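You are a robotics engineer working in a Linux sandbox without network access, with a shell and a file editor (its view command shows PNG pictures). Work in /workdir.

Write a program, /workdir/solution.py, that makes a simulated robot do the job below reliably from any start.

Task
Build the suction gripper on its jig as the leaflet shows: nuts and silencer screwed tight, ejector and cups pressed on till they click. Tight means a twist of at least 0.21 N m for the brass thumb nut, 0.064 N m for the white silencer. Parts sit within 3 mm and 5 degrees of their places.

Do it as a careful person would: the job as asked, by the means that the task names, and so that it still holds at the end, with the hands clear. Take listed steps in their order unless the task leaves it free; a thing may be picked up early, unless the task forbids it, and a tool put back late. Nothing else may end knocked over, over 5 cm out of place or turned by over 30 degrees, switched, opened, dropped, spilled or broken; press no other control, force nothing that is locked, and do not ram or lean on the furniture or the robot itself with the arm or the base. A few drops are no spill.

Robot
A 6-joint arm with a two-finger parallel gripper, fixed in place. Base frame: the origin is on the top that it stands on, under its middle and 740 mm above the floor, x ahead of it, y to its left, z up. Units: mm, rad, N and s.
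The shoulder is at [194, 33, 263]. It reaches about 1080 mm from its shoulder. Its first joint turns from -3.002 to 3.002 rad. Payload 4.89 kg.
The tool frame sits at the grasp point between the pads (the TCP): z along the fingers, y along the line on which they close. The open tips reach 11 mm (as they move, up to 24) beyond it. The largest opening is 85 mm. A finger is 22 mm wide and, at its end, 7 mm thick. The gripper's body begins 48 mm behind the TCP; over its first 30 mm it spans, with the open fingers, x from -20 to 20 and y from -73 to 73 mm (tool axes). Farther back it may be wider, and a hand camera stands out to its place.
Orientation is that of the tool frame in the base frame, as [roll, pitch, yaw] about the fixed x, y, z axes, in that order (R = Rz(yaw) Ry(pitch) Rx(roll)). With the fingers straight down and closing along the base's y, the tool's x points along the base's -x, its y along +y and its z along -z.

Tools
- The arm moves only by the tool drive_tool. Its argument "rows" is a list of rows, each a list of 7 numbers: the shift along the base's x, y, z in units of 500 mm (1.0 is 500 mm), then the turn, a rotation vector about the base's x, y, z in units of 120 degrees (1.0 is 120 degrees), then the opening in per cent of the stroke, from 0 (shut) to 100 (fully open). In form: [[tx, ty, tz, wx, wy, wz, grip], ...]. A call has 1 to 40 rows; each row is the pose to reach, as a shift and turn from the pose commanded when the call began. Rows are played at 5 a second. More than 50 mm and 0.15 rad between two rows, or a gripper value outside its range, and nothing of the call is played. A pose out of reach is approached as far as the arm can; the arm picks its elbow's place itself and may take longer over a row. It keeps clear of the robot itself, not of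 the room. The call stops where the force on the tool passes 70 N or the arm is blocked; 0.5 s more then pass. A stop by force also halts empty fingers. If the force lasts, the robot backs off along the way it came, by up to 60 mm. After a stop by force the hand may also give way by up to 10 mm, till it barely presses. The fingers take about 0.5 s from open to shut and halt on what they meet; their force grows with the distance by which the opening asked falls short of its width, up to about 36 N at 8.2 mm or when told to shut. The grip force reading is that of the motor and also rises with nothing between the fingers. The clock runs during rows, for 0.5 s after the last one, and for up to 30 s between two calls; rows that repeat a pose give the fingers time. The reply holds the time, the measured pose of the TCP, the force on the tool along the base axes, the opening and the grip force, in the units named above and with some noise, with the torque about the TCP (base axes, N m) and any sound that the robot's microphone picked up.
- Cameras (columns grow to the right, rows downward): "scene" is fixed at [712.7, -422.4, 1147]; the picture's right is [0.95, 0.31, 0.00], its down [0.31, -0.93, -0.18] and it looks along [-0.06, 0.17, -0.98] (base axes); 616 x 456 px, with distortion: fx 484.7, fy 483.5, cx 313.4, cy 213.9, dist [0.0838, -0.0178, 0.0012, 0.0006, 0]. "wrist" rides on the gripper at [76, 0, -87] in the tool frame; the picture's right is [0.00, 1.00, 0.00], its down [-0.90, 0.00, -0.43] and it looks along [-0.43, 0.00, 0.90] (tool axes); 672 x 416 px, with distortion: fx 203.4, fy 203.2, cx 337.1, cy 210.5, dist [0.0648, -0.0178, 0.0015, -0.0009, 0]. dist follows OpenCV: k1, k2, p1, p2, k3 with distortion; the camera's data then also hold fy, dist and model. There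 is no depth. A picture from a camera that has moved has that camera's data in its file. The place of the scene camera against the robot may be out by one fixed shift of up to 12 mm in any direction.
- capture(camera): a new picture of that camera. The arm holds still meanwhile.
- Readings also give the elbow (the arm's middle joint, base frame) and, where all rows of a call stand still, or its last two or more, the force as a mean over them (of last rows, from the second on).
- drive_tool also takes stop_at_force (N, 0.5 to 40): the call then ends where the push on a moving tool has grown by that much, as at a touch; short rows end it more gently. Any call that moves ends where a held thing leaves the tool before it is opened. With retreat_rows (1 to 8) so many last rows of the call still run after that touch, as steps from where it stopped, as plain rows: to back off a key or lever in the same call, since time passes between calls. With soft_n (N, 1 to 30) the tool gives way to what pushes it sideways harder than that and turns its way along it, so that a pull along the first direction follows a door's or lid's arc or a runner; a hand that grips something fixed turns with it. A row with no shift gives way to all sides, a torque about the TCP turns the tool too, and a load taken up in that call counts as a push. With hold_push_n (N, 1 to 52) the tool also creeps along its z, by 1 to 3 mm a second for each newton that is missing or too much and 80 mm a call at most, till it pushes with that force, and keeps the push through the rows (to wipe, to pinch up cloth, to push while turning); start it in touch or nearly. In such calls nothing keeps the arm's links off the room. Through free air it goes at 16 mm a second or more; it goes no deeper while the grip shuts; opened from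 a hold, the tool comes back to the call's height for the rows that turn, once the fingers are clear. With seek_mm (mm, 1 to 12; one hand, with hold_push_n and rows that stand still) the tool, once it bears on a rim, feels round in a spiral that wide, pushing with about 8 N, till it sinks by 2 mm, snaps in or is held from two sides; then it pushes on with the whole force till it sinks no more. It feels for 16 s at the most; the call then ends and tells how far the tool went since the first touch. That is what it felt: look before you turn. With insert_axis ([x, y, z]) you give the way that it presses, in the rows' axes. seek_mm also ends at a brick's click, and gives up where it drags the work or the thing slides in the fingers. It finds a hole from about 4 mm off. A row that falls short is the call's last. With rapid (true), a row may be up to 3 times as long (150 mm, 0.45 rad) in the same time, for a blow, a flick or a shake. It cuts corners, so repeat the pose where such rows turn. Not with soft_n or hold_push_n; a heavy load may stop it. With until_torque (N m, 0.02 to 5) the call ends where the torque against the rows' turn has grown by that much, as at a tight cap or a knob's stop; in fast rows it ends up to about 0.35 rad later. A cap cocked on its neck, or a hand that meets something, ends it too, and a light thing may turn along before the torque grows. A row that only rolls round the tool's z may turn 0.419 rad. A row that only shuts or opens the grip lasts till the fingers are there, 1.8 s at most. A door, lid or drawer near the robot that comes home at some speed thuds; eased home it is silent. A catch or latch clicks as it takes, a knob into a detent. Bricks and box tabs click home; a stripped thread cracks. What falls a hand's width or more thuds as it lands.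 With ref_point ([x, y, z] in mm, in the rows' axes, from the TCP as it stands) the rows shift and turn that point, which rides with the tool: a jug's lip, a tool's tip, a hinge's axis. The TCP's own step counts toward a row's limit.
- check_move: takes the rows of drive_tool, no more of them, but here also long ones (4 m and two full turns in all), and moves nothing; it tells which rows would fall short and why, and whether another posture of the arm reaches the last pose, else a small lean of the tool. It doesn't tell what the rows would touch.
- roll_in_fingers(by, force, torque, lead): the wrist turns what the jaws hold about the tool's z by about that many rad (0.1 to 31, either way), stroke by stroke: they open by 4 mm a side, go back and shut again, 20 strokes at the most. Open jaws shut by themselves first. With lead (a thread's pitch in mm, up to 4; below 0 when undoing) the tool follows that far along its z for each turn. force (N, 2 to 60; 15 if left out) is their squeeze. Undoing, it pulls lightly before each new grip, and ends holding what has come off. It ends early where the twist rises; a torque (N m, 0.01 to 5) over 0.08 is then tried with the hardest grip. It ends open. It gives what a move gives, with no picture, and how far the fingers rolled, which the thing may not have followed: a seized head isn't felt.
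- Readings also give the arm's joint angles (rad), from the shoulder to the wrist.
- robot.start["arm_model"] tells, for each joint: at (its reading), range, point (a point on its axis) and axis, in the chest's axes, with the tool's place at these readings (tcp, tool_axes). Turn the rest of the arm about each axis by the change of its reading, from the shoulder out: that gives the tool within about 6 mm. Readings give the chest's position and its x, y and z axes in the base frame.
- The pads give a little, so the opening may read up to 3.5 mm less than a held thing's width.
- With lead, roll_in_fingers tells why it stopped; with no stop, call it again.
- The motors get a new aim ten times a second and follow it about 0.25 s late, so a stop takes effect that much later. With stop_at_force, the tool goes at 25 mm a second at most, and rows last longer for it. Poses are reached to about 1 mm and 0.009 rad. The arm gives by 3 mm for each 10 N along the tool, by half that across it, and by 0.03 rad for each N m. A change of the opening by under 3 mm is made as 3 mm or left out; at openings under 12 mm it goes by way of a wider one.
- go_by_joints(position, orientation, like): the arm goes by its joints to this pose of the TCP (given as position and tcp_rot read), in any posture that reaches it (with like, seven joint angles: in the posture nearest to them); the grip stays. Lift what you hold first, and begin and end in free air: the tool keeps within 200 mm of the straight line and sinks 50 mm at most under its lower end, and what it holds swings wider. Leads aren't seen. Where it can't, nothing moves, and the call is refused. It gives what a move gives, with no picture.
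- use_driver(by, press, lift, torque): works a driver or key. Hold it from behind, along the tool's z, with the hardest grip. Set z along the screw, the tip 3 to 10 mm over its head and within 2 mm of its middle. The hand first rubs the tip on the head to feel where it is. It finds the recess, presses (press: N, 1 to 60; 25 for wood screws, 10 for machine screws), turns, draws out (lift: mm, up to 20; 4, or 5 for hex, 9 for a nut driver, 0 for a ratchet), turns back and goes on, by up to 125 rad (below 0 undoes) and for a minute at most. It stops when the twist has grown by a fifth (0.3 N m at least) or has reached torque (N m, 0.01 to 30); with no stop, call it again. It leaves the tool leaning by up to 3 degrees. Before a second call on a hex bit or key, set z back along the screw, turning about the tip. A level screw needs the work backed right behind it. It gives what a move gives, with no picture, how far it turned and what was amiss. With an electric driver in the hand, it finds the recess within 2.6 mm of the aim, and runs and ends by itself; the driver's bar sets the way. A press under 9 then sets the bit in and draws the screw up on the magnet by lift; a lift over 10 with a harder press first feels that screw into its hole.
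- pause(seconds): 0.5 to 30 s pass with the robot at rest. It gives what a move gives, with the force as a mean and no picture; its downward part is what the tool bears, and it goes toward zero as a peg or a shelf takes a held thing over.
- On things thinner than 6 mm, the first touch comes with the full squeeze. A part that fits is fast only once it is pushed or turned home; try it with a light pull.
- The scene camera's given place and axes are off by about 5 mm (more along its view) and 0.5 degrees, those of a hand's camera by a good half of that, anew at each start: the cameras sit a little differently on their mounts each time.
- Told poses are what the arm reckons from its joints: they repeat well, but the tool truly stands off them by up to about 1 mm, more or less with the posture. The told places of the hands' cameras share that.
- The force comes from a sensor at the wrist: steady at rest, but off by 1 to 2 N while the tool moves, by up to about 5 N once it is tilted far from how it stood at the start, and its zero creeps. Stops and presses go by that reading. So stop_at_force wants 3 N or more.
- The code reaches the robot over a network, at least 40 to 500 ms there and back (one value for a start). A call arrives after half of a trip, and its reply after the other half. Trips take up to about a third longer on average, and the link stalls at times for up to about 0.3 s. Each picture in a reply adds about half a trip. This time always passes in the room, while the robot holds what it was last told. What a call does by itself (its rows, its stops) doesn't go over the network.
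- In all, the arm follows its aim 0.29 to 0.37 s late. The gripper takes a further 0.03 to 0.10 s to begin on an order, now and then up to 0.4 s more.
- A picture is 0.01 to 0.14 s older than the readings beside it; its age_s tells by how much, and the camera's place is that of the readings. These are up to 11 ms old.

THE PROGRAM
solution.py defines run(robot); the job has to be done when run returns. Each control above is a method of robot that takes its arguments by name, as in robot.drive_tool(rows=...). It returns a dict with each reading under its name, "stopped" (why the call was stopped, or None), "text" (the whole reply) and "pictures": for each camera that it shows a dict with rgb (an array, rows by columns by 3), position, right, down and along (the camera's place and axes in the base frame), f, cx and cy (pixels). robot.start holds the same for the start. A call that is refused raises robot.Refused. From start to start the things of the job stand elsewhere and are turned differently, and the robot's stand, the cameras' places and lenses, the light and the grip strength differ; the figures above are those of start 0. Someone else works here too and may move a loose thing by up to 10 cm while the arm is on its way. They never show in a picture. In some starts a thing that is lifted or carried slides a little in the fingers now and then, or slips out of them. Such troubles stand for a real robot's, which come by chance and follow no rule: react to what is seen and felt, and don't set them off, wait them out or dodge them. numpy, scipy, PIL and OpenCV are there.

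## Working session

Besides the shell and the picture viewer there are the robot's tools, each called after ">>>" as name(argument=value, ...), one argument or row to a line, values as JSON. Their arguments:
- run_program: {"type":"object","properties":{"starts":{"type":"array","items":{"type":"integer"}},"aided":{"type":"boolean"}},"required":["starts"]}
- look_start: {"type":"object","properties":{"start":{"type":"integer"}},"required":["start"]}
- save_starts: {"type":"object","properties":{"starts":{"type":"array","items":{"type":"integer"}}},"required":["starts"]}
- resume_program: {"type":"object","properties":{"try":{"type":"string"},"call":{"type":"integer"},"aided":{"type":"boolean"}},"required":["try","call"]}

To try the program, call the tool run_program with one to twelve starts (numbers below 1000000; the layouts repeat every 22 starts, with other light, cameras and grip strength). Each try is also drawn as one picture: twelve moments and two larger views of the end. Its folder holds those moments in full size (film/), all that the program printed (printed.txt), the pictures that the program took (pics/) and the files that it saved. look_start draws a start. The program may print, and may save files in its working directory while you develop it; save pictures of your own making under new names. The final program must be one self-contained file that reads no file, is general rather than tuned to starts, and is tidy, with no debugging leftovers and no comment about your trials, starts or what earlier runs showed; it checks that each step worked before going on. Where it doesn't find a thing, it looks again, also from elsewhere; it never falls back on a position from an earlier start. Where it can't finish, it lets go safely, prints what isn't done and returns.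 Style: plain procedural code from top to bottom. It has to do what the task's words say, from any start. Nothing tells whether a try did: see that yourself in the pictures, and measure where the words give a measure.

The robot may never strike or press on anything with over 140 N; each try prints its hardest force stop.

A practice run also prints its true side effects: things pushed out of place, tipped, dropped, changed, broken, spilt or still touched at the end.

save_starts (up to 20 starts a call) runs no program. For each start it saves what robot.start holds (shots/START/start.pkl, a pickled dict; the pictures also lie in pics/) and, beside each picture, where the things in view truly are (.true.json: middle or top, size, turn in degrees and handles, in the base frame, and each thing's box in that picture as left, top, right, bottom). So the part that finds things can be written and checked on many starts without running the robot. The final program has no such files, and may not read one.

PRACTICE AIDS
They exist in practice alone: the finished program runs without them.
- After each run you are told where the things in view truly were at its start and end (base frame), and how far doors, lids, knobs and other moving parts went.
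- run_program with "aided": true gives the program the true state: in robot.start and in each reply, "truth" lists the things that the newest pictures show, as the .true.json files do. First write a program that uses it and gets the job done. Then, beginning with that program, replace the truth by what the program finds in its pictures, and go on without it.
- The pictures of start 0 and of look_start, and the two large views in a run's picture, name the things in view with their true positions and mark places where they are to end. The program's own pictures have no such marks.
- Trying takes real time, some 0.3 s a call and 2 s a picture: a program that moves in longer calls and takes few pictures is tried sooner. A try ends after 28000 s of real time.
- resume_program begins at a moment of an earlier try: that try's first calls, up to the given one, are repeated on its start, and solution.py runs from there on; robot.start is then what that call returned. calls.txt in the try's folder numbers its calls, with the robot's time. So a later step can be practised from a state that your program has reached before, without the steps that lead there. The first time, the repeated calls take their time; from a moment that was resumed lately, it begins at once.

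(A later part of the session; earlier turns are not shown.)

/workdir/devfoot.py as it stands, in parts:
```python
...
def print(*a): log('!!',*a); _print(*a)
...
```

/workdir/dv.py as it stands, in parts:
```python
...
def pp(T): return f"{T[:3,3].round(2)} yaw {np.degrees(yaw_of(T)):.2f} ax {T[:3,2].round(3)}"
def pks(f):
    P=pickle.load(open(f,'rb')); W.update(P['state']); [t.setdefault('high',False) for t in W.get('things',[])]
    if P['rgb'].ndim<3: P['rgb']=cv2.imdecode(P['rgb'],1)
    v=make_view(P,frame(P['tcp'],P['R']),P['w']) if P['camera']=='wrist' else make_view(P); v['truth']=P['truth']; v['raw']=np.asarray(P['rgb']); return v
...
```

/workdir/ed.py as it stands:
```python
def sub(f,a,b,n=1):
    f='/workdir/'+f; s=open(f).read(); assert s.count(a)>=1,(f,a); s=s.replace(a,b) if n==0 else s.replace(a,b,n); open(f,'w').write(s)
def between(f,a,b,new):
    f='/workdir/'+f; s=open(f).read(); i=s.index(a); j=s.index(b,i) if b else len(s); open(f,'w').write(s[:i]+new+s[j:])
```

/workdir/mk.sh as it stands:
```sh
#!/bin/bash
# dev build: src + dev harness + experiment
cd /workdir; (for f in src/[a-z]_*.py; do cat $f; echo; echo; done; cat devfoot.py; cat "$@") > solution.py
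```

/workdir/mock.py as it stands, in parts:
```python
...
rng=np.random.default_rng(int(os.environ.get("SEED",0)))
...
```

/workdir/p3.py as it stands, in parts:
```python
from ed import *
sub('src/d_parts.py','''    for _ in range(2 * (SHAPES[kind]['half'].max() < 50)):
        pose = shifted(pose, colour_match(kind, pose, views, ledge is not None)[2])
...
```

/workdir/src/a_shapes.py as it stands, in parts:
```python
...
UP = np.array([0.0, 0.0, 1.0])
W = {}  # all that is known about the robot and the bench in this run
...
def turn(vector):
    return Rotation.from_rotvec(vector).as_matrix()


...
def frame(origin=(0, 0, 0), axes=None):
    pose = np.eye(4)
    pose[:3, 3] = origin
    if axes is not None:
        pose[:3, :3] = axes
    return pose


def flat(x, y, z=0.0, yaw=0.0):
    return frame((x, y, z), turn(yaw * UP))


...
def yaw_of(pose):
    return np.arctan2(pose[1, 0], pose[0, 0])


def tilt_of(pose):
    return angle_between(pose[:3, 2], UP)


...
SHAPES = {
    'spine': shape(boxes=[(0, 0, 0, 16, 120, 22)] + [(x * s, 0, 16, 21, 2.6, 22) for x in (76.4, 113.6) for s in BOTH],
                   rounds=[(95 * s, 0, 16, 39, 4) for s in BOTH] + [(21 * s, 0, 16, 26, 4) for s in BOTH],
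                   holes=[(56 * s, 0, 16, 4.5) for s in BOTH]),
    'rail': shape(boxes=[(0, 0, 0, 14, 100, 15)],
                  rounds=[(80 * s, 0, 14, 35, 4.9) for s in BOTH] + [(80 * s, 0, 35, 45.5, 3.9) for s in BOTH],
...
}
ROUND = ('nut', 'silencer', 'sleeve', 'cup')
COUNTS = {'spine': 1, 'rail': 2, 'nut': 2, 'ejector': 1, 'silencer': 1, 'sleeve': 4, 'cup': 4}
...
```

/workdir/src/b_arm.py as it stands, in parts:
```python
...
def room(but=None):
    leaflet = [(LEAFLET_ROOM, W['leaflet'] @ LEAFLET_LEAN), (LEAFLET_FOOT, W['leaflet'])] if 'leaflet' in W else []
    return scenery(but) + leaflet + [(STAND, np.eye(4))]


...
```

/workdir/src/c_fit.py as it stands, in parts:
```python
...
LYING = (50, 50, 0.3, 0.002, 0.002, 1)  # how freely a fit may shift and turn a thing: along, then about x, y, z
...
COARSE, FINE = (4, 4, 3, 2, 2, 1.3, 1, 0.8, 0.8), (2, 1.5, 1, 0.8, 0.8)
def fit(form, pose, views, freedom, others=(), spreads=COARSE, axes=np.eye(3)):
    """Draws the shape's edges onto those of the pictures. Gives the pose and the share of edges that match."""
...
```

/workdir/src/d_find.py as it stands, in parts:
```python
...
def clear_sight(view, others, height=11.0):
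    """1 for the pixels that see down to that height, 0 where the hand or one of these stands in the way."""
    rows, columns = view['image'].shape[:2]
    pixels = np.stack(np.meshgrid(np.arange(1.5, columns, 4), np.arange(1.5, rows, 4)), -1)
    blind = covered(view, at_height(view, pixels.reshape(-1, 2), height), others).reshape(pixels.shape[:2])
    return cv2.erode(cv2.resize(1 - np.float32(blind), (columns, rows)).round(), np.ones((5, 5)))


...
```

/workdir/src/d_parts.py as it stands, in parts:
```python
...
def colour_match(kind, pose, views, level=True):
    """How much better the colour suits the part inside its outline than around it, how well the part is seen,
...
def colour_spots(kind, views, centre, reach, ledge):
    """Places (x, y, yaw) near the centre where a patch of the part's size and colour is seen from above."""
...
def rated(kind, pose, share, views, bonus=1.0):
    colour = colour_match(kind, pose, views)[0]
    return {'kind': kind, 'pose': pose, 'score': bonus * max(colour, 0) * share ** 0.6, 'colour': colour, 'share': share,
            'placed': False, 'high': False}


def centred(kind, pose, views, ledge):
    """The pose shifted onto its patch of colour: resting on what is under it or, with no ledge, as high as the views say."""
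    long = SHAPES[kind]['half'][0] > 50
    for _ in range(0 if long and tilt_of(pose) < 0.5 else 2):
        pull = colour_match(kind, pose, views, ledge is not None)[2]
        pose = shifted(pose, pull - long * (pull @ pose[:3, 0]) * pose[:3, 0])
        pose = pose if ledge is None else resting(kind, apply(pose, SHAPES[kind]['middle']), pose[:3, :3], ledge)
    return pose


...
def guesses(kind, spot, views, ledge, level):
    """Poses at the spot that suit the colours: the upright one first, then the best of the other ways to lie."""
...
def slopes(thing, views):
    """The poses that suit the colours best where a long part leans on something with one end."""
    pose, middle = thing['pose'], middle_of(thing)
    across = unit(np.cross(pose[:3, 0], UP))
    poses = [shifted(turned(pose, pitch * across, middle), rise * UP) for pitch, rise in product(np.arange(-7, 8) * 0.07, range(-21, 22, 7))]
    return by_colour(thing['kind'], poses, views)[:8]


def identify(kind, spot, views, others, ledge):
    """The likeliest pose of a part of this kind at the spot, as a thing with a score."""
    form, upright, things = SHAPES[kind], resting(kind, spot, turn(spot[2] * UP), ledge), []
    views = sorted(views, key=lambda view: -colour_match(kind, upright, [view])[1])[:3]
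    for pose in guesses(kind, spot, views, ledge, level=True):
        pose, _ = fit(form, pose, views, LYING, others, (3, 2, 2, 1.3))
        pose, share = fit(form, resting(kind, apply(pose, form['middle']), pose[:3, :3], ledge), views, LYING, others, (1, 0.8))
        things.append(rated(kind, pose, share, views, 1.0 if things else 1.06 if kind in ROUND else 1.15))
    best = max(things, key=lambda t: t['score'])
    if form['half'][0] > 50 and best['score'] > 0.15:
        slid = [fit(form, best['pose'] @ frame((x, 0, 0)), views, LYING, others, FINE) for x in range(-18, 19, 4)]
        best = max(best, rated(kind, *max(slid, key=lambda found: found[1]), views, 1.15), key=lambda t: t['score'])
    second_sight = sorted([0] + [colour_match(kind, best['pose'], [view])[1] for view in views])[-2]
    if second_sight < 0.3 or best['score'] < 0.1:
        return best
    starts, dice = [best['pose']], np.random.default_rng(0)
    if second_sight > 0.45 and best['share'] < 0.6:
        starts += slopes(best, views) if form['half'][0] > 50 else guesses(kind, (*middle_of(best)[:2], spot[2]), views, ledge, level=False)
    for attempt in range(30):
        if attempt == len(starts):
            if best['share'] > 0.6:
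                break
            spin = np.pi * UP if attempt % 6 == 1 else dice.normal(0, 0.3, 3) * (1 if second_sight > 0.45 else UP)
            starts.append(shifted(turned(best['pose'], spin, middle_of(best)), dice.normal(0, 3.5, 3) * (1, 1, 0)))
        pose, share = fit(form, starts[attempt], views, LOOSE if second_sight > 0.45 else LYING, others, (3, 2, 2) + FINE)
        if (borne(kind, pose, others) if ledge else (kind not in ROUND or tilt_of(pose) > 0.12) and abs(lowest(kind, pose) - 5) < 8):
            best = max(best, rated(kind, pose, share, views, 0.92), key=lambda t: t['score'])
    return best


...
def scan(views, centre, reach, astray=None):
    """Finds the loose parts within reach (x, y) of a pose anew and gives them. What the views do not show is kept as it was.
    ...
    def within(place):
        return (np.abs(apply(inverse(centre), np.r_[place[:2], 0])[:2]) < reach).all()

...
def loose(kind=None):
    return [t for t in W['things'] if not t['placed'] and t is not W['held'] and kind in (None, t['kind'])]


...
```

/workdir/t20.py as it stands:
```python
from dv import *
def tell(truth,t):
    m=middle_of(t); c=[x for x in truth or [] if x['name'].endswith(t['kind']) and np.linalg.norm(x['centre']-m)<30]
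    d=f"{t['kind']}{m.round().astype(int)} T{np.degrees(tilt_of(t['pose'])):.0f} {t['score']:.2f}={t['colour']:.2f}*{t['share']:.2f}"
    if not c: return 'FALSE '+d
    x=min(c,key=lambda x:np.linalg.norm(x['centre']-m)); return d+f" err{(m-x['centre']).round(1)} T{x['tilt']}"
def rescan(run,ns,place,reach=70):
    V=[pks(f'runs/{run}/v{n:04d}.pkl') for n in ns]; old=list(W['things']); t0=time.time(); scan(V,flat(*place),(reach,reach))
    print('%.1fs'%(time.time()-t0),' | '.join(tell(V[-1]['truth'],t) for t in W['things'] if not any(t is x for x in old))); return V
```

```bash
cd /workdir && cat > t47.py <<'E'
from t20 import *
for ns,place in (((552,558),(615,94,33)),((626,632),(442,-162,22)),((516,522),(615,94,33)),((602,608),(442,-162,22))):
    V=[pks(f'runs/034_start107/v{n:04d}.pkl') for n in ns]; W['held']=None
    fixed=[(form, pose) for form, pose in room() if not any(pose is t['pose'] for t in loose())]
    for v in V: v['sight']=clear_sight(v,fixed,11)
    print(ns)
    for spot in colour_spots('spine',V,flat(*place[:2]),(70,70),0):
        print(' spot',np.round(spot,2))
        for g in guesses('spine',spot,V,0,True):
            p,s=fit(SHAPES['spine'],g,V,LYING,fixed,(3,2,2,1.3,1,.8)); p2,s2=fit(SHAPES['spine'],g,V,LYING,fixed,(8,6,5)+COARSE)
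            print('   ',pp(g),'c%.2f'%colour_match('spine',g,V)[0],'->',p[:3,3],'%.1f %.2f'%(np.degrees(yaw_of(p)),s),'|',p2[:3,3],'%.1f %.2f'%(np.degrees(yaw_of(p2)),s2))
E
python3 t47.py
```

```text
(552, 558)
 spot [630.   109.     0.64]
    [630. 109.  10.] yaw 36.76 ax [0. 0. 1.] c0.32 -> [629.42 108.93  10.02] 36.1 0.13 | [631.25 104.94  10.04] 37.2 0.23
    [622.98 118.39  32.  ] yaw 36.76 ax [ 0.6 -0.8  0. ] c0.26 -> [621.28 119.51  31.64] 37.0 0.16 | [618.47 121.2   32.52] 37.4 0.43
    [632.61 105.5   32.  ] yaw 36.76 ax [-0.6  0.8  0. ] c0.25 -> [631.56 106.27  31.68] 37.0 0.13 | [629.15 109.21  32.63] 37.5 0.33
 spot [580.   69.    0.7]
    [580.  69.  10.] yaw 40.11 ax [0. 0. 1.] c0.22 -> [579.48  69.07   9.83] 40.4 0.14 | [579.1   69.12   9.76] 39.6 0.14
    [589.89  57.25  32.  ] yaw 40.11 ax [-0.64  0.77  0.  ] c0.33 -> [591.1   56.93  31.68] 39.4 0.16 | [591.89  57.13  31.95] 39.1 0.18
    [579.47  69.63  32.  ] yaw 40.11 ax [ 0.64 -0.77  0.  ] c0.32 -> [580.97  70.33  32.04] 39.3 0.15 | [582.31  71.68  31.74] 37.8 0.23
 spot [425.  -23.5   0. ]
    [425.  -23.5   0. ] yaw 0.00 ax [0. 0. 1.] c0.04 -> [425.31 -23.28   0.02] 0.0 0.09 | [425.77 -21.29   0.01] 0.7 0.10
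 spot [540.   36.5   0.7]
    [540.   36.5  10. ] yaw 40.11 ax [0. 0. 1.] c0.10 -> [539.69  36.34   9.63] 40.0 0.12 | [539.81  35.38   9.77] 37.4 0.16
 spot [662.5  131.5    0.58]
    [662.5 131.5  10. ] yaw 33.42 ax [0. 0. 1.] c0.27 -> [662.2  131.54  10.01] 33.8 0.14 | [662.17 132.39  10.06] 34.3 0.14
    [657.91 138.45  32.  ] yaw 33.42 ax [ 0.55 -0.83  0.  ] c0.25 -> [657.08 139.04  32.09] 32.7 0.16 | [657.69 139.17  31.9 ] 32.0 0.16
    [673.36 115.04  32.  ] yaw 33.42 ax [-0.55  0.83  0.  ] c0.02 -> [672.9  115.21  32.16] 33.7 0.13 | [668.66 113.85  32.32] 35.1 0.16
 spot [480.    11.5    0.47]
    [480.   11.5  10. ] yaw 26.74 ax [0. 0. 1.] c0.04 -> [480.03  11.98  10.03] 26.9 0.13 | [478.32  10.33   9.88] 27.3 0.12
 spot [460.  -28.5   0. ]
    [460.  -28.5   0. ] yaw 0.00 ax [0. 0. 1.] c0.08 -> [459.43 -29.1   -0.06] 0.3 0.08 | [458.3  -28.94  -0.01] 1.2 0.09
 spot [495.  -23.5   0. ]
    [495.  -23.5   0. ] yaw 0.00 ax [0. 0. 1.] c0.11 -> [494.88 -23.38  -0.  ] 0.3 0.08 | [495.15 -20.78  -0.05] -0.2 0.07
    [495. -11.  22.] yaw 0.00 ax [0. 1. 0.] c0.12 -> [494.72 -11.07  21.94] 0.3 0.08 | [493.47 -10.09  22.03] 1.7 0.09
    [495.  28.  32.] yaw 0.00 ax [ 0. -1.  0.] c0.11 -> [494.81  27.93  31.95] 0.4 0.09 | [495.19  28.13  31.97] 1.3 0.10
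 spot [692.5  151.5    0.58]
    [692.5 151.5  10. ] yaw 33.42 ax [0. 0. 1.] c0.25 -> [692.26 151.74  10.2 ] 33.3 0.12 | [692.9  152.97  10.05] 34.3 0.12
    [686.76 160.19  32.  ] yaw 33.42 ax [ 0.55 -0.83  0.  ] c0.23 -> [686.1  159.82  32.07] 32.4 0.16 | [684.86 161.61  32.06] 32.4 0.15
    [708.24 127.64  32.  ] yaw 33.42 ax [-0.55  0.83  0.  ] c0.02 -> [707.89 127.68  32.01] 33.2 0.12 | [704.34 130.43  32.06] 33.5 0.18
 spot [497.5  -61.     2.57]
    [497.5 -61.    0. ] yaw 147.06 ax [0. 0. 1.] c0.19 -> [498.55 -58.86  -0.01] 145.4 0.14 | [500.03 -56.92  -0.02] 145.7 0.16
    [517.34 -30.38  22.  ] yaw 147.06 ax [-0.54 -0.84  0.  ] c0.17 -> [517.08 -31.42  22.11] 147.3 0.21 | [516.76 -31.97  22.01] 147.0 0.22
    [506.77 -46.69  22.  ] yaw 147.06 ax [0.54 0.84 0.  ] c0.14 -> [506.88 -45.81  21.93] 146.4 0.15 | [506.2  -45.95  21.89] 146.1 0.16
 spot [445.     6.5    0.58]
    [445.    6.5  10. ] yaw 33.42 ax [0. 0. 1.] c-0.02 -> [444.98   5.86   9.91] 33.0 0.12 | [445.27   4.6    9.92] 32.5 0.13
 spot [722.5  171.5    0.58]
    [722.5 171.5  10. ] yaw 33.42 ax [0. 0. 1.] c0.19 -> [722.72 172.06   9.99] 33.5 0.11 | [722.84 173.63   9.89] 33.3 0.11
    [716.76 180.19  32.  ] yaw 33.42 ax [ 0.55 -0.83  0.  ] c0.15 -> [716.65 179.63  31.99] 33.0 0.11 | [713.74 180.54  31.92] 31.6 0.15
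    [738.24 147.64  32.  ] yaw 33.42 ax [-0.55  0.83  0.  ] c-0.01 -> [737.76 147.83  31.93] 33.1 0.12 | [734.3  149.37  32.06] 31.9 0.15
 spot [520.     6.5    0.88]
    [520.    6.5  10. ] yaw 50.13 ax [0. 0. 1.] c0.05 -> [519.37   6.68   9.94] 49.9 0.13 | [516.57   7.73   9.79] 48.8 0.13
 spot [460.    54.     2.33]
    [460.  54.   0.] yaw 133.69 ax [0. 0. 1.] c0.18 -> [460.67  54.86  -0.45] 133.4 0.11 | [461.31  56.94  -0.21] 134.6 0.16
    [477.54  70.76  22.  ] yaw 133.69 ax [-0.72 -0.69  0.  ] c0.10 -> [476.96  70.74  21.98] 133.8 0.13 | [477.62  67.77  21.98] 133.2 0.15
    [446.65  41.24  22.  ] yaw 133.69 ax [0.72 0.69 0.  ] c-0.16 -> [446.76  40.85  21.97] 133.8 0.09 | [446.53  39.06  21.95] 134.5 0.10
(626, 632)
 spot [ 434.5  -154.5     2.16]
    [ 434.5 -154.5    0. ] yaw 123.66 ax [0. 0. 1.] c0.39 -> [ 433.81 -154.7     0.03] 123.8 0.13 | [ 431.08 -155.76    0.15] 124.9 0.14
    [ 449.45 -144.54   22.  ] yaw 123.66 ax [-0.83 -0.55  0.  ] c0.49 -> [ 450.13 -144.99   21.99] 123.9 0.14 | [ 453.07 -143.8    21.77] 127.2 0.40
    [ 436.04 -153.48   22.  ] yaw 123.66 ax [0.83 0.55 0.  ] c0.49 -> [ 436.68 -153.89   22.01] 123.9 0.13 | [ 438.02 -154.17   21.73] 125.6 0.14
 spot [ 477.   -199.5     2.33]
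    [ 477.  -199.5    0. ] yaw 133.69 ax [0. 0. 1.] c0.34 -> [ 476.6  -199.5    -0.03] 133.9 0.12 | [ 476.44 -198.79   -0.03] 135.3 0.11
    [ 487.61 -189.36   22.  ] yaw 133.69 ax [-0.72 -0.69  0.  ] c0.31 -> [ 487.01 -188.95   22.16] 133.3 0.12 | [ 485.89 -188.75   21.97] 131.4 0.14
    [ 475.78 -200.67   22.  ] yaw 133.69 ax [0.72 0.69 0.  ] c0.31 -> [ 474.84 -200.15   22.02] 133.5 0.12 | [ 473.81 -199.51   21.98] 131.4 0.13
 spot [ 414.5  -124.5     2.33]
    [ 414.5 -124.5    0. ] yaw 133.69 ax [0. 0. 1.] c0.30 -> [ 414.38 -124.45    0.06] 133.8 0.10 | [ 414.35 -123.91   -0.13] 135.5 0.10
    [ 429.35 -110.32   22.  ] yaw 133.69 ax [-0.72 -0.69  0.  ] c0.15 -> [ 429.48 -110.22   22.05] 133.7 0.11 | [ 429.97 -110.34   22.01] 134.6 0.12
    [ 401.15 -137.26   22.  ] yaw 133.69 ax [0.72 0.69 0.  ] c-0.10 -> [ 401.48 -137.35   22.08] 133.9 0.12 | [ 402.14 -136.71   21.94] 134.4 0.13
 spot [ 499.5  -227.      2.33]
    [ 499.5 -227.     0. ] yaw 133.69 ax [0. 0. 1.] c0.34 -> [ 499.51 -227.09   -0.04] 134.4 0.11 | [ 501.23 -227.8     0.03] 136.1 0.11
    [ 499.81 -226.71   22.  ] yaw 133.69 ax [0.72 0.69 0.  ] c0.40 -> [ 498.94 -226.38   21.96] 133.4 0.13 | [ 497.94 -228.59   22.01] 131.2 0.12
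    [ 511.61 -215.44   22.  ] yaw 133.69 ax [-0.72 -0.69  0.  ] c0.39 -> [ 511.09 -215.44   21.99] 133.4 0.12 | [ 511.28 -220.25   21.85] 127.4 0.40
 spot [392.   -97.     2.16]
    [392. -97.   0.] yaw 123.66 ax [0. 0. 1.] c0.27 -> [391.5  -97.61  -0.17] 123.6 0.12 | [ 386.25 -100.3    -0.  ] 126.5 0.15
    [408.61 -85.94  22.  ] yaw 123.66 ax [-0.83 -0.55  0.  ] c0.48 -> [408.85 -85.86  22.02] 124.1 0.13 | [408.42 -85.01  21.73] 127.1 0.35
    [ 384.09 -102.27   22.  ] yaw 123.66 ax [0.83 0.55 0.  ] c-0.02 -> [ 383.8  -101.9    22.06] 124.1 0.13 | [ 383.54 -101.75   22.04] 124.4 0.14
 spot [ 522.   -254.5     2.33]
    [ 522.  -254.5    0. ] yaw 133.69 ax [0. 0. 1.] c0.30 -> [ 522.48 -254.37    0.02] 134.9 0.11 | [ 522.   -256.49    0.05] 135.2 0.10
    [ 533.97 -243.06   22.  ] yaw 133.69 ax [-0.72 -0.69  0.  ] c0.40 -> [ 534.   -243.55   22.06] 133.4 0.12 | [ 532.64 -248.2    21.9 ] 127.4 0.38
    [ 522.5  -254.03   22.  ] yaw 133.69 ax [0.72 0.69 0.  ] c0.39 -> [ 522.58 -254.76   22.04] 133.3 0.12 | [ 520.68 -256.08   21.99] 130.6 0.14
 spot [369.5  -69.5    2.16]
    [369.5 -69.5   0. ] yaw 123.66 ax [0. 0. 1.] c0.27 -> [369.62 -70.33   0.09] 123.5 0.12 | [366.39 -74.21   0.  ] 126.7 0.16
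    [374.52 -66.15  22.  ] yaw 123.66 ax [0.83 0.55 0.  ] c0.42 -> [374.95 -65.83  21.92] 123.6 0.12 | [375.65 -66.07  22.01] 124.0 0.14
    [387.95 -57.21  22.  ] yaw 123.66 ax [-0.83 -0.55  0.  ] c0.41 -> [389.12 -57.55  21.88] 123.3 0.13 | [387.77 -57.73  21.81] 127.1 0.34
 spot [ 599.5  -237.      0.12]
    [ 599.5 -237.     0. ] yaw 6.68 ax [0. 0. 1.] c0.04 -> [ 600.02 -236.75   -0.04] 6.6 0.10 | [ 602.34 -237.51   -0.03] 6.0 0.10
 spot [ 547.   -279.5     2.33]
    [ 547.  -279.5    0. ] yaw 133.69 ax [0. 0. 1.] c0.26 -> [ 547.13 -278.9    -0.03] 134.0 0.10 | [ 551.12 -275.06    0.05] 140.4 0.12
    [ 545.09 -281.32   22.  ] yaw 133.69 ax [0.72 0.69 0.  ] c0.35 -> [ 545.23 -281.75   21.97] 133.1 0.14 | [ 543.19 -282.88   21.99] 130.6 0.13
    [ 556.72 -270.21   22.  ] yaw 133.69 ax [-0.72 -0.69  0.  ] c0.34 -> [ 557.45 -271.01   22.01] 133.4 0.15 | [ 554.58 -277.29   21.9 ] 127.2 0.33
 spot [354.5 -37.    2.1]
    [354.5 -37.    0. ] yaw 120.32 ax [0. 0. 1.] c0.23 -> [354.25 -37.42  -0.03] 120.3 0.12 | [350.95 -38.5    0.04] 121.2 0.12
    [357.97 -34.97  22.  ] yaw 120.32 ax [0.86 0.51 0.  ] c0.30 -> [357.66 -34.92  21.97] 120.8 0.12 | [356.68 -36.74  21.93] 122.5 0.12
    [371.86 -26.85  22.  ] yaw 120.32 ax [-0.86 -0.51  0.  ] c0.30 -> [371.12 -25.99  21.95] 120.8 0.14 | [365.13 -28.01  21.84] 127.2 0.29
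(516, 522)
 spot [622.5 106.5   0.7]
    [622.5 106.5  10. ] yaw 40.11 ax [0. 0. 1.] c0.34 -> [622.72 107.08   9.75] 40.4 0.14 | [622.71 107.92   9.98] 40.7 0.13
    [615.07 115.33  32.  ] yaw 40.11 ax [ 0.64 -0.77  0.  ] c0.33 -> [614.78 115.84  31.87] 39.4 0.19 | [614.82 118.74  32.79] 37.4 0.43
    [626.28 102.02  32.  ] yaw 40.11 ax [-0.64  0.77  0.  ] c0.29 -> [626.28 102.96  31.89] 40.0 0.16 | [625.02 105.74  32.26] 37.8 0.30
 spot [572.5  69.    0.7]
    [572.5  69.   10. ] yaw 40.11 ax [0. 0. 1.] c0.25 -> [571.8   69.29   9.79] 40.5 0.12 | [569.74  70.19  10.01] 42.2 0.15
    [581.14  58.74  32.  ] yaw 40.11 ax [-0.64  0.77  0.  ] c0.42 -> [581.28  58.94  32.06] 40.8 0.12 | [581.07  59.19  31.99] 43.1 0.17
    [570.64  71.21  32.  ] yaw 40.11 ax [ 0.64 -0.77  0.  ] c0.42 -> [570.77  70.74  32.16] 40.9 0.12 | [569.38  69.87  31.91] 43.4 0.16
 spot [535.   39.    0.7]
    [535.  39.  10.] yaw 40.11 ax [0. 0. 1.] c0.18 -> [534.5   39.85   9.84] 40.6 0.14 | [534.2   41.22   9.99] 41.7 0.12
    [543.97  28.35  32.  ] yaw 40.11 ax [-0.64  0.77  0.  ] c0.36 -> [544.54  28.65  31.98] 40.6 0.10 | [546.44  27.01  32.03] 43.5 0.14
    [533.09  41.27  32.  ] yaw 40.11 ax [ 0.64 -0.77  0.  ] c0.34 -> [533.57  41.99  31.98] 40.0 0.12 | [533.23  37.84  31.97] 45.0 0.17
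 spot [657.5 134.    0.7]
    [657.5 134.   10. ] yaw 40.11 ax [0. 0. 1.] c0.27 -> [657.86 133.87   9.88] 40.6 0.12 | [660.75 131.94  10.  ] 39.2 0.14
    [647.42 145.96  32.  ] yaw 40.11 ax [ 0.64 -0.77  0.  ] c0.32 -> [649.38 146.02  32.11] 38.6 0.20 | [649.5  145.18  32.64] 37.5 0.42
    [667.54 122.08  32.  ] yaw 40.11 ax [-0.64  0.77  0.  ] c0.07 -> [668.04 121.78  32.02] 39.7 0.14 | [669.87 119.95  32.17] 37.8 0.23
 spot [425.  -23.5   0. ]
    [425.  -23.5   0. ] yaw 0.00 ax [0. 0. 1.] c0.06 -> [424.98 -23.58   0.02] -0.0 0.08 | [425.32 -21.88   0.02] -0.3 0.08
 spot [462.5 -23.5   0. ]
    [462.5 -23.5   0. ] yaw 0.00 ax [0. 0. 1.] c0.08 -> [462.16 -23.69   0.02] 0.1 0.08 | [461.77 -22.78  -0.05] 0.7 0.08
 spot [482.5   14.     0.52]
    [482.5  14.   10. ] yaw 30.08 ax [0. 0. 1.] c0.09 -> [483.16  14.19   9.98] 30.3 0.13 | [483.65  14.31   9.97] 30.4 0.13
 spot [690.   151.5    0.58]
    [690.  151.5  10. ] yaw 33.42 ax [0. 0. 1.] c0.25 -> [689.84 151.51  10.08] 33.3 0.13 | [689.73 151.52   9.99] 33.2 0.13
    [684.26 160.19  32.  ] yaw 33.42 ax [ 0.55 -0.83  0.  ] c0.28 -> [683.31 160.49  32.15] 33.1 0.16 | [683.57 161.67  32.06] 33.1 0.16
    [705.74 127.64  32.  ] yaw 33.42 ax [-0.55  0.83  0.  ] c-0.08 -> [705.4  128.01  32.03] 33.2 0.12 | [702.99 129.51  32.11] 33.3 0.15
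 spot [500.  -23.5   0. ]
    [500.  -23.5   0. ] yaw 0.00 ax [0. 0. 1.] c0.12 -> [499.83 -23.31   0.06] 0.5 0.07 | [499.66 -21.51   0.06] 1.5 0.07
    [500. -11.  22.] yaw 0.00 ax [0. 1. 0.] c0.13 -> [499.48 -10.89  21.82] 0.5 0.09 | [500.01  -9.03  21.96] 0.8 0.09
    [500.  28.  32.] yaw 0.00 ax [ 0. -1.  0.] c0.11 -> [500.23  27.96  31.95] 0.2 0.09 | [501.27  27.58  32.04] 1.4 0.10
 spot [485.    51.5    2.92]
    [485.   51.5  10. ] yaw 167.11 ax [0. 0. 1.] c0.01 -> [484.31  51.87   9.75] 167.3 0.12 | [483.96  51.85  10.08] 167.9 0.13
 spot [497.5  -63.5    2.57]
    [497.5 -63.5   0. ] yaw 147.06 ax [0. 0. 1.] c0.18 -> [497.75 -64.28  -0.03] 147.6 0.08 | [501.19 -60.88  -0.09] 144.5 0.10
    [517.77 -32.22  22.  ] yaw 147.06 ax [-0.54 -0.84  0.  ] c0.17 -> [517.52 -31.86  21.93] 147.0 0.15 | [517.54 -31.76  21.95] 147.0 0.15
    [506.97 -48.88  22.  ] yaw 147.06 ax [0.54 0.84 0.  ] c0.14 -> [507.16 -48.44  22.01] 146.7 0.08 | [507.57 -47.2   21.88] 145.6 0.09
 spot [720.   171.5    0.52]
    [720.  171.5  10. ] yaw 30.08 ax [0. 0. 1.] c0.18 -> [720.   171.83   9.92] 29.9 0.11 | [720.18 172.2   10.07] 29.7 0.11
    [716.76 177.09  32.  ] yaw 30.08 ax [ 0.5  -0.86  0.  ] c0.22 -> [716.36 177.58  32.  ] 29.8 0.16 | [716.23 178.02  31.93] 29.4 0.15
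    [735.61 144.54  32.  ] yaw 30.08 ax [-0.5   0.86  0.  ] c-0.09 -> [735.27 144.79  32.15] 29.7 0.11 | [733.11 145.1   32.08] 28.2 0.12
 spot [447.5   59.     2.86]
    [447.5  59.   10. ] yaw 163.77 ax [0. 0. 1.] c-0.04 -> [447.25  59.4    9.97] 163.5 0.12 | [446.78  59.82  10.16] 163.3 0.12
 spot [435.    14.     0.88]
    [435.  14.  10.] yaw 50.13 ax [0. 0. 1.] c0.06 -> [435.21  13.88  10.04] 50.3 0.12 | [434.58  13.8   10.15] 51.2 0.11
 spot [520.     6.5    0.88]
    [520.    6.5  10. ] yaw 50.13 ax [0. 0. 1.] c0.15 -> [519.69   6.54   9.94] 50.3 0.14 | [516.63   6.77  10.05] 49.7 0.15
    [511.67  13.46  32.  ] yaw 50.13 ax [ 0.77 -0.64  0.  ] c0.14 -> [511.4   14.35  32.02] 49.6 0.14 | [512.33  16.13  32.03] 49.2 0.15
    [529.23  -1.21  32.  ] yaw 50.13 ax [-0.77  0.64  0.  ] c0.13 -> [529.01  -1.42  32.02] 50.4 0.14 | [530.36  -1.06  32.07] 51.1 0.14
(602, 608)
 spot [ 444.5  -144.5     2.22]
    [ 444.5 -144.5    0. ] yaw 127.01 ax [0. 0. 1.] c0.32 -> [ 445.22 -144.25   -0.7 ] 127.1 0.13 | [ 445.85 -143.43   -0.17] 127.8 0.15
    [ 436.85 -150.27   22.  ] yaw 127.01 ax [0.8 0.6 0. ] c0.45 -> [ 437.35 -149.95   21.83] 127.2 0.39 | [ 439.16 -152.33   21.82] 127.3 0.40
    [ 457.36 -134.8    22.  ] yaw 127.01 ax [-0.8 -0.6  0. ] c0.13 -> [ 457.44 -134.87   21.74] 126.9 0.13 | [ 459.22 -134.94   21.95] 127.0 0.13
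 spot [ 472.   -182.      2.22]
    [ 472. -182.    0.] yaw 127.01 ax [0. 0. 1.] c0.32 -> [ 471.88 -182.01   -0.54] 126.9 0.13 | [ 474.39 -180.27    0.12] 127.4 0.16
    [ 477.93 -177.53   22.  ] yaw 127.01 ax [-0.8 -0.6  0. ] c0.45 -> [ 478.55 -177.65   21.81] 127.2 0.38 | [ 480.21 -179.84   21.82] 127.2 0.42
    [ 465.09 -187.21   22.  ] yaw 127.01 ax [0.8 0.6 0. ] c0.45 -> [ 465.86 -187.45   21.76] 127.2 0.36 | [ 466.32 -188.06   21.77] 127.2 0.36
 spot [ 422.   -117.      2.22]
    [ 422. -117.    0.] yaw 127.01 ax [0. 0. 1.] c0.26 -> [ 421.49 -117.21   -0.28] 126.9 0.12 | [ 423.59 -115.     -0.34] 128.1 0.13
    [ 411.45 -124.95   22.  ] yaw 127.01 ax [0.8 0.6 0. ] c0.15 -> [ 411.63 -125.76   22.23] 127.0 0.13 | [ 417.23 -123.47   21.86] 127.3 0.35
    [ 442.6  -101.47   22.  ] yaw 127.01 ax [-0.8 -0.6  0. ] c-0.06 -> [ 441.45 -102.55   21.95] 127.2 0.22 | [ 442.6  -104.29   21.93] 127.3 0.24
 spot [ 494.5  -212.      2.22]
    [ 494.5 -212.     0. ] yaw 127.01 ax [0. 0. 1.] c0.28 -> [ 493.72 -211.8    -0.21] 126.8 0.13 | [ 496.41 -209.79    0.01] 127.2 0.15
    [ 501.23 -206.93   22.  ] yaw 127.01 ax [-0.8 -0.6  0. ] c0.40 -> [ 501.08 -207.27   21.87] 127.3 0.33 | [ 500.47 -206.45   21.86] 127.3 0.31
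    [ 486.59 -217.96   22.  ] yaw 127.01 ax [0.8 0.6 0. ] c0.35 -> [ 487.25 -215.65   21.82] 127.2 0.31 | [ 485.79 -213.64   21.85] 127.3 0.32
 spot [ 517.   -242.      2.22]
    [ 517. -242.    0.] yaw 127.01 ax [0. 0. 1.] c0.25 -> [ 516.15 -242.04   -0.11] 127.0 0.14 | [ 515.98 -239.84   -0.15] 125.8 0.14
    [ 527.55 -234.05   22.  ] yaw 127.01 ax [-0.8 -0.6  0. ] c0.17 -> [ 526.91 -234.24   22.01] 126.8 0.11 | [ 522.94 -235.45   21.97] 127.6 0.23
    [ 505.4  -250.75   22.  ] yaw 127.01 ax [0.8 0.6 0. ] c0.16 -> [ 505.37 -249.59   22.05] 127.0 0.13 | [ 507.73 -242.84   21.82] 127.1 0.27
 spot [ 532.   -299.5     1.92]
    [ 532.  -299.5    0. ] yaw 110.29 ax [0. 0. 1.] c0.14 -> [ 532.31 -299.98   -0.03] 110.9 0.11 | [ 532.2  -301.4     0.07] 110.6 0.11
    [ 525.96 -301.74   22.  ] yaw 110.29 ax [0.94 0.35 0.  ] c0.20 -> [ 527.1  -302.66   21.95] 110.7 0.11 | [ 530.32 -305.75   22.02] 111.7 0.13
    [ 545.27 -294.59   22.  ] yaw 110.29 ax [-0.94 -0.35  0.  ] c0.19 -> [ 545.86 -295.11   21.97] 110.3 0.12 | [ 546.89 -295.59   21.9 ] 110.5 0.12
 spot [399.5  -87.     2.22]
    [399.5 -87.    0. ] yaw 127.01 ax [0. 0. 1.] c0.19 -> [399.34 -87.32  -0.54] 126.8 0.11 | [400.57 -84.44  -0.11] 127.7 0.13
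    [388.95 -94.95  22.  ] yaw 127.01 ax [0.8 0.6 0. ] c0.11 -> [388.62 -94.85  22.14] 126.9 0.12 | [391.2  -89.29  21.8 ] 127.3 0.30
    [420.1  -71.47  22.  ] yaw 127.01 ax [-0.8 -0.6  0. ] c-0.05 -> [418.93 -72.25  21.91] 126.7 0.20 | [419.23 -73.02  21.93] 126.9 0.22
 spot [ 547.   -349.5     1.58]
    [ 547.  -349.5    0. ] yaw 90.24 ax [0. 0. 1.] c0.07 -> [ 547.27 -348.68    0.04] 89.8 0.10 | [ 548.37 -346.76    0.06] 90.2 0.10
 spot [ 589.5  -287.      1.05]
    [ 589.5 -287.     0. ] yaw 60.16 ax [0. 0. 1.] c0.09 -> [ 589.98 -287.62   -0.03] 60.5 0.06 | [ 589.16 -288.36   -0.02] 61.5 0.07
 spot [377.   -57.     2.22]
    [377. -57.   0.] yaw 127.01 ax [0. 0. 1.] c0.14 -> [376.62 -56.63  -0.4 ] 126.8 0.08 | [377.26 -54.47  -0.21] 127.9 0.11
    [397.6  -41.47  22.  ] yaw 127.01 ax [-0.8 -0.6  0. ] c0.06 -> [396.93 -42.33  21.89] 126.4 0.17 | [399.06 -45.87  22.02] 126.7 0.20
    [366.45 -64.95  22.  ] yaw 127.01 ax [0.8 0.6 0. ] c-0.04 -> [366.17 -65.02  22.07] 126.9 0.12 | [368.5  -59.67  21.79] 127.4 0.27
```

```bash
cd /workdir && cat > p4.py <<'E'
from ed import *
sub('src/d_parts.py','''        pose, _ = fit(form, pose, views, LYING, others, (3, 2, 2, 1.3))
''','''        pose, _ = fit(form, pose, views, LYING, others, (8, 6, 5, 4) * toppled(kind, pose) + (3, 2, 2, 1.3))
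''')
sub('src/d_parts.py','''    if form['half'][0] > 50 and best['score'] > 0.15:
        slid = [fit(form, best['pose'] @ frame((x, 0, 0)), views, LYING, others, FINE) for x in range(-18, 19, 4)]
        best = max(best, rated(kind, *max(slid, key=lambda found: found[1]), views, 1.15), key=lambda t: t['score'])
''','''    if kind in LONG and best['score'] > 0.15:
        other_way = best['pose'] @ frame(form['boxes'][0, 3] * UP, turn((0, np.pi, 0)))
        poses, reach = ([best['pose'], other_way], 42) if toppled(kind, best['pose']) else ([best['pose']], 18)
        slid = [fit(form, pose @ frame((x, 0, 0)), views, LYING, others, FINE) for pose in poses for x in range(-reach, reach + 1, 4)]
        best = max(best, rated(kind, *max(slid, key=lambda found: found[1]), views, 1.15), key=lambda t: t['score'])
''')
sub('src/d_parts.py',"slopes(best, views) if form['half'][0] > 50 else","slopes(best, views) if kind in LONG else")
sub('src/d_parts.py','''    long = SHAPES[kind]['half'][0] > 50
    for _ in range(0 if long and tilt_of(pose) < 0.5 else 2):
''','''    for _ in range(2 * (kind not in LONG or toppled(kind, pose))):
''')
sub('src/d_parts.py',"pull - long * (pull","pull - (kind in LONG) * (pull")
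sub('src/d_parts.py','def centred(','''def toppled(kind, pose):
    return kind in LONG and tilt_of(pose) > 1


def centred(''')
sub('src/a_shapes.py',"ROUND = ('nut', 'silencer', 'sleeve', 'cup')","ROUND, LONG = ('nut', 'silencer', 'sleeve', 'cup'), ('spine', 'rail')")
E
python3 p4.py; cat > t47.py <<'E'
from t20 import *
for ns,place in (((552,558),(615,94,33)),((626,632),(442,-162,22)),((516,522),(615,94,33)),((602,608),(442,-162,22)),((528,534),(615,94,33))):
    V=[pks(f'runs/034_start107/v{n:04d}.pkl') for n in ns]; W['held']=None; t0=time.time()
    print(ns,[tell(None,t) for t in scan(V,flat(*place[:2]),(70,70))],round(time.time()-t0))
E
python3 t47.py; sed -n 80,140p mock.py
```

```text
(552, 558) ['FALSE spine[615  94  33] T90 0.49=0.58*0.59'] 9
(626, 632) ['FALSE spine[ 443 -162   22] T90 0.48=0.62*0.52'] 10
(516, 522) ['FALSE spine[614  94  33] T90 0.51=0.62*0.58'] 8
(602, 608) ['FALSE spine[ 442 -162   22] T90 0.43=0.53*0.57'] 6
(528, 534) ['FALSE spine[614  94  33] T90 0.43=0.53*0.56'] 8
    if form is BOARD: return rb.board,.7
    if form is LEAFLET: return rb.leaf@LEAFLET_LEAN,.7
    k=[k for k in SHAPES if SHAPES[k] is form][0]; t=near(k,pose)
    if not t: return pose,0.
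    return shifted(pose,middle_of(t)-apply(pose,form['middle'])+np.r_[rng.normal(0,.4,2),0]),.7
def m_scan(views,centre,reach,astray=None):
    within=lambda t:(np.abs(apply(inverse(centre),middle_of(t))[:2])<reach).all()
    W['things']=[t for t in W['things'] if t['placed'] or t is W['held'] or not within(t)]+[dict(kind=t['kind'],pose=t['pose'],score=rng.uniform(.5,.7),placed=False,high=False) for t in rb.things if within(t) and not t.get('fixed') and t is not rb.held]
def m_layers(view):
    im=np.ones(view['image'].shape[:2],np.float32); P=project(view,apply(rb.jig,list(product((560,760),(230,430),(0,90)))))
    cv2.fillConvexPoly(im,cv2.convexHull(np.int32(P[P[:,0]>-90])),0); return {'bench':im}
G.update(fit=m_fit,scan=m_scan,colour_at=lambda k,p,v,o:0.7*bool(near(k,p)),find_jig=lambda v:(rb.jig,1),search=lambda *a:(rb.jig,1),find_board=lambda v:(rb.board,1),find_leaflet=lambda v:(rb.leaf,1),calibrate=lambda v:True,note_bench_tone=lambda v:0,layers=m_layers)
if __name__=='__main__':
  for n in map(int,sys.argv[1:]):
    rb=R(n); t=time.time(); G['print']=lambda *a:rb.ev.append('['+' '.join(map(str,a)).replace('Trying again: ','')+']'); run(rb)
    print(n,'%.0fs'%(time.time()-t),rb.calls,rb.checks,rb.pics,rb.rows,rb.hit or '',*rb.ev,flush=True)
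```

```bash
cd /workdir && python3 - <<'E'
from ed import *
sub('mock.py','''    W['things']=[t for t in W['things'] if t['placed'] or t is W['held'] or not within(t)]+[dict(kind=t['kind'],pose=t['pose'],score=rng.uniform(.5,.7),placed=False,high=False) for t in rb.things if within(t) and not t.get('fixed') and t is not rb.held]''','''    new=[dict(kind=t['kind'],pose=t['pose'],score=rng.uniform(.5,.7),placed=False,high=False) for t in rb.things if within(t) and not t.get('fixed') and t is not rb.held]
    W['things']=[t for t in W['things'] if t['placed'] or t is W['held'] or not within(t)]+new; return new''')
E
(OMP_NUM_THREADS=1 python3 mock.py 3 12 > mock_a.txt 2>&1 &) ; OMP_NUM_THREADS=1 python3 mock.py 15 19 > mock_b.txt 2>&1; while pgrep -f "mock.py 3" >/dev/null; do sleep 2; done; cut -c1-700 mock_a.txt mock_b.txt; ./mk.sh /dev/null
```

```text
Traceback (most recent call last):
  File "/workdir/mock.py", line 95, in <module>
    rb=R(n); t=time.time(); G['print']=lambda *a:rb.ev.append('['+' '.join(map(str,a)).replace('Trying again: ','')+']'); run(rb)
                                                                                                                          ~~~^^^^
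  File "/workdir/src/f_handle.py", line 556, in run
    stage()
    ~~~~~^^
  File "/workdir/src/f_handle.py", line 534, in build
    until_done(mount, kind, rail, flat(80 * end, 0, height))
    ~~~~~~~~~~^^^^^^^^^^^^^^^^^^^^^^^^^^^^^^^^^^^^^^^^^^^^^^
  File "/workdir/src/f_handle.py", line 465, in until_done
    result = step(*arguments)
  File "/workdir/src/f_handle.py", line 500, in mount
    thing = left_at(kind, goal) if W['begun'] is offset else None
            ~~~~~~~^^^^^^^^^^^^
  File "/workdir/src/f_handle.py", line 428, in left_at
    thing = dict(max((rated(kind, *found, views) for found in fits), key=lambda t: t['score']), high=True)
                 ~~~^^^^^^^^^^^^^^^^^^^^^^^^^^^^^^^^^^^^^^^^^^^^^^^^^^^^^^^^^^^^^^^^^^^^^^^^^^
  File "/workdir/src/f_handle.py", line 428, in <genexpr>
    thing = dict(max((rated(kind, *found, views) for found in fits), key=lambda t: t['score']), high=True)
                      ~~~~~^^^^^^^^^^^^^^^^^^^^^
  File "/workdir/src/d_parts.py", line 111, in rated
    colour = colour_match(kind, pose, views)[0]
             ~~~~~~~~~~~~^^^^^^^^^^^^^^^^^^^
  File "/workdir/src/d_parts.py", line 59, in colour_match
    colour, sight = layers(view)[kind][top:bottom, left:right], view['sight'][top:bottom, left:right]
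                    ~~~~~~^^^^^^
  File "/workdir/mock.py", line 91, in m_layers
    cv2.fillConvexPoly(im,cv2.convexHull(np.int32(P[P[:,0]>-90])),0); return {'bench':im}
    ~~~~~~~~~~~~~~~~~~^^^^^^^^^^^^^^^^^^^^^^^^^^^^^^^^^^^^^^^^^^^^^^
cv2.error: OpenCV(4.12.0) /io/opencv/modules/imgproc/src/drawing.cpp:2404: error: (-215:Assertion failed) points.checkVector(2, CV_32S) >= 0 in function 'fillConvexPoly'

15 48s 448 269 114 2254  cup(622 T0 L0->T0 L0) silencer(800 T90 L46->T0 L44) cup(999 T0 L23->T0 L23) sleeve(494 T0 L0->T0 L0) rail(250 T0 L23->T0 L23) ejector(178 T0 L46->T0 L46) [The gripper is built.]
19 105s 542 371 143 2764  leaflet->[320. 200.] silencer(703 T90 L34->T0 L56) sleeve(611 T90 L0->T90 L0) nut(655 T0 L0->T0 L0) cup(1057 T0 L46->T0 L46) cup(542 T0 L0->T0 L0) sleeve(655 T90 L46->T0 L44) cup(948 T0 L11->T0 L11) sleeve(728 T0 L0->T0 L0) ejector(284 T0 L11->T0 L11) leaflet->[ 20. 200.] [The gripper is built.]
```

```bash
cd /workdir && python3 - <<'E'
from ed import *
sub('mock.py',"G.update(fit=m_fit,","G.update(left_at=lambda k,g:None,fit=m_fit,")
E
(OMP_NUM_THREADS=1 python3 mock.py 3 > mock_a.txt 2>&1 &) ; OMP_NUM_THREADS=1 python3 mock.py 12 > mock_b.txt 2>&1; while pgrep -f "mock.py 3" >/dev/null; do sleep 2; done; cut -c1-900 mock_a.txt mock_b.txt
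```

```text
3 94s 574 359 144 2943  leaflet->[197. 172.] cup(1001 T0 L23->T0 L23) silencer(884 T90 L0->T90 L0) sleeve(955 T0 L11->T0 L11) silencer(900 T90 L34->T0 L56) sleeve(495 T0 L34->T0 L34) sleeve(569 T0 L0->T0 L0) rail(282 T0 L11->T0 L11) ejector(281 T0 L11->T0 L11) [the sleeve does not go in.] sleeve(324 T0 L0->T0 L0) leaflet->[-13. 172.] [The gripper is built.]
12 70s 498 313 127 2579 {'range'} leaflet->[141. 171.] rail(381 T0 L11->T0 L11) nut(426 T0 L0->T0 L0) silencer(680 T90 L34->T0 L56) rail(279 T0 L11->T0 L11) ejector(239 T0 L46->T0 L46) leaflet->[  1. 171.] [The gripper is built.]
```

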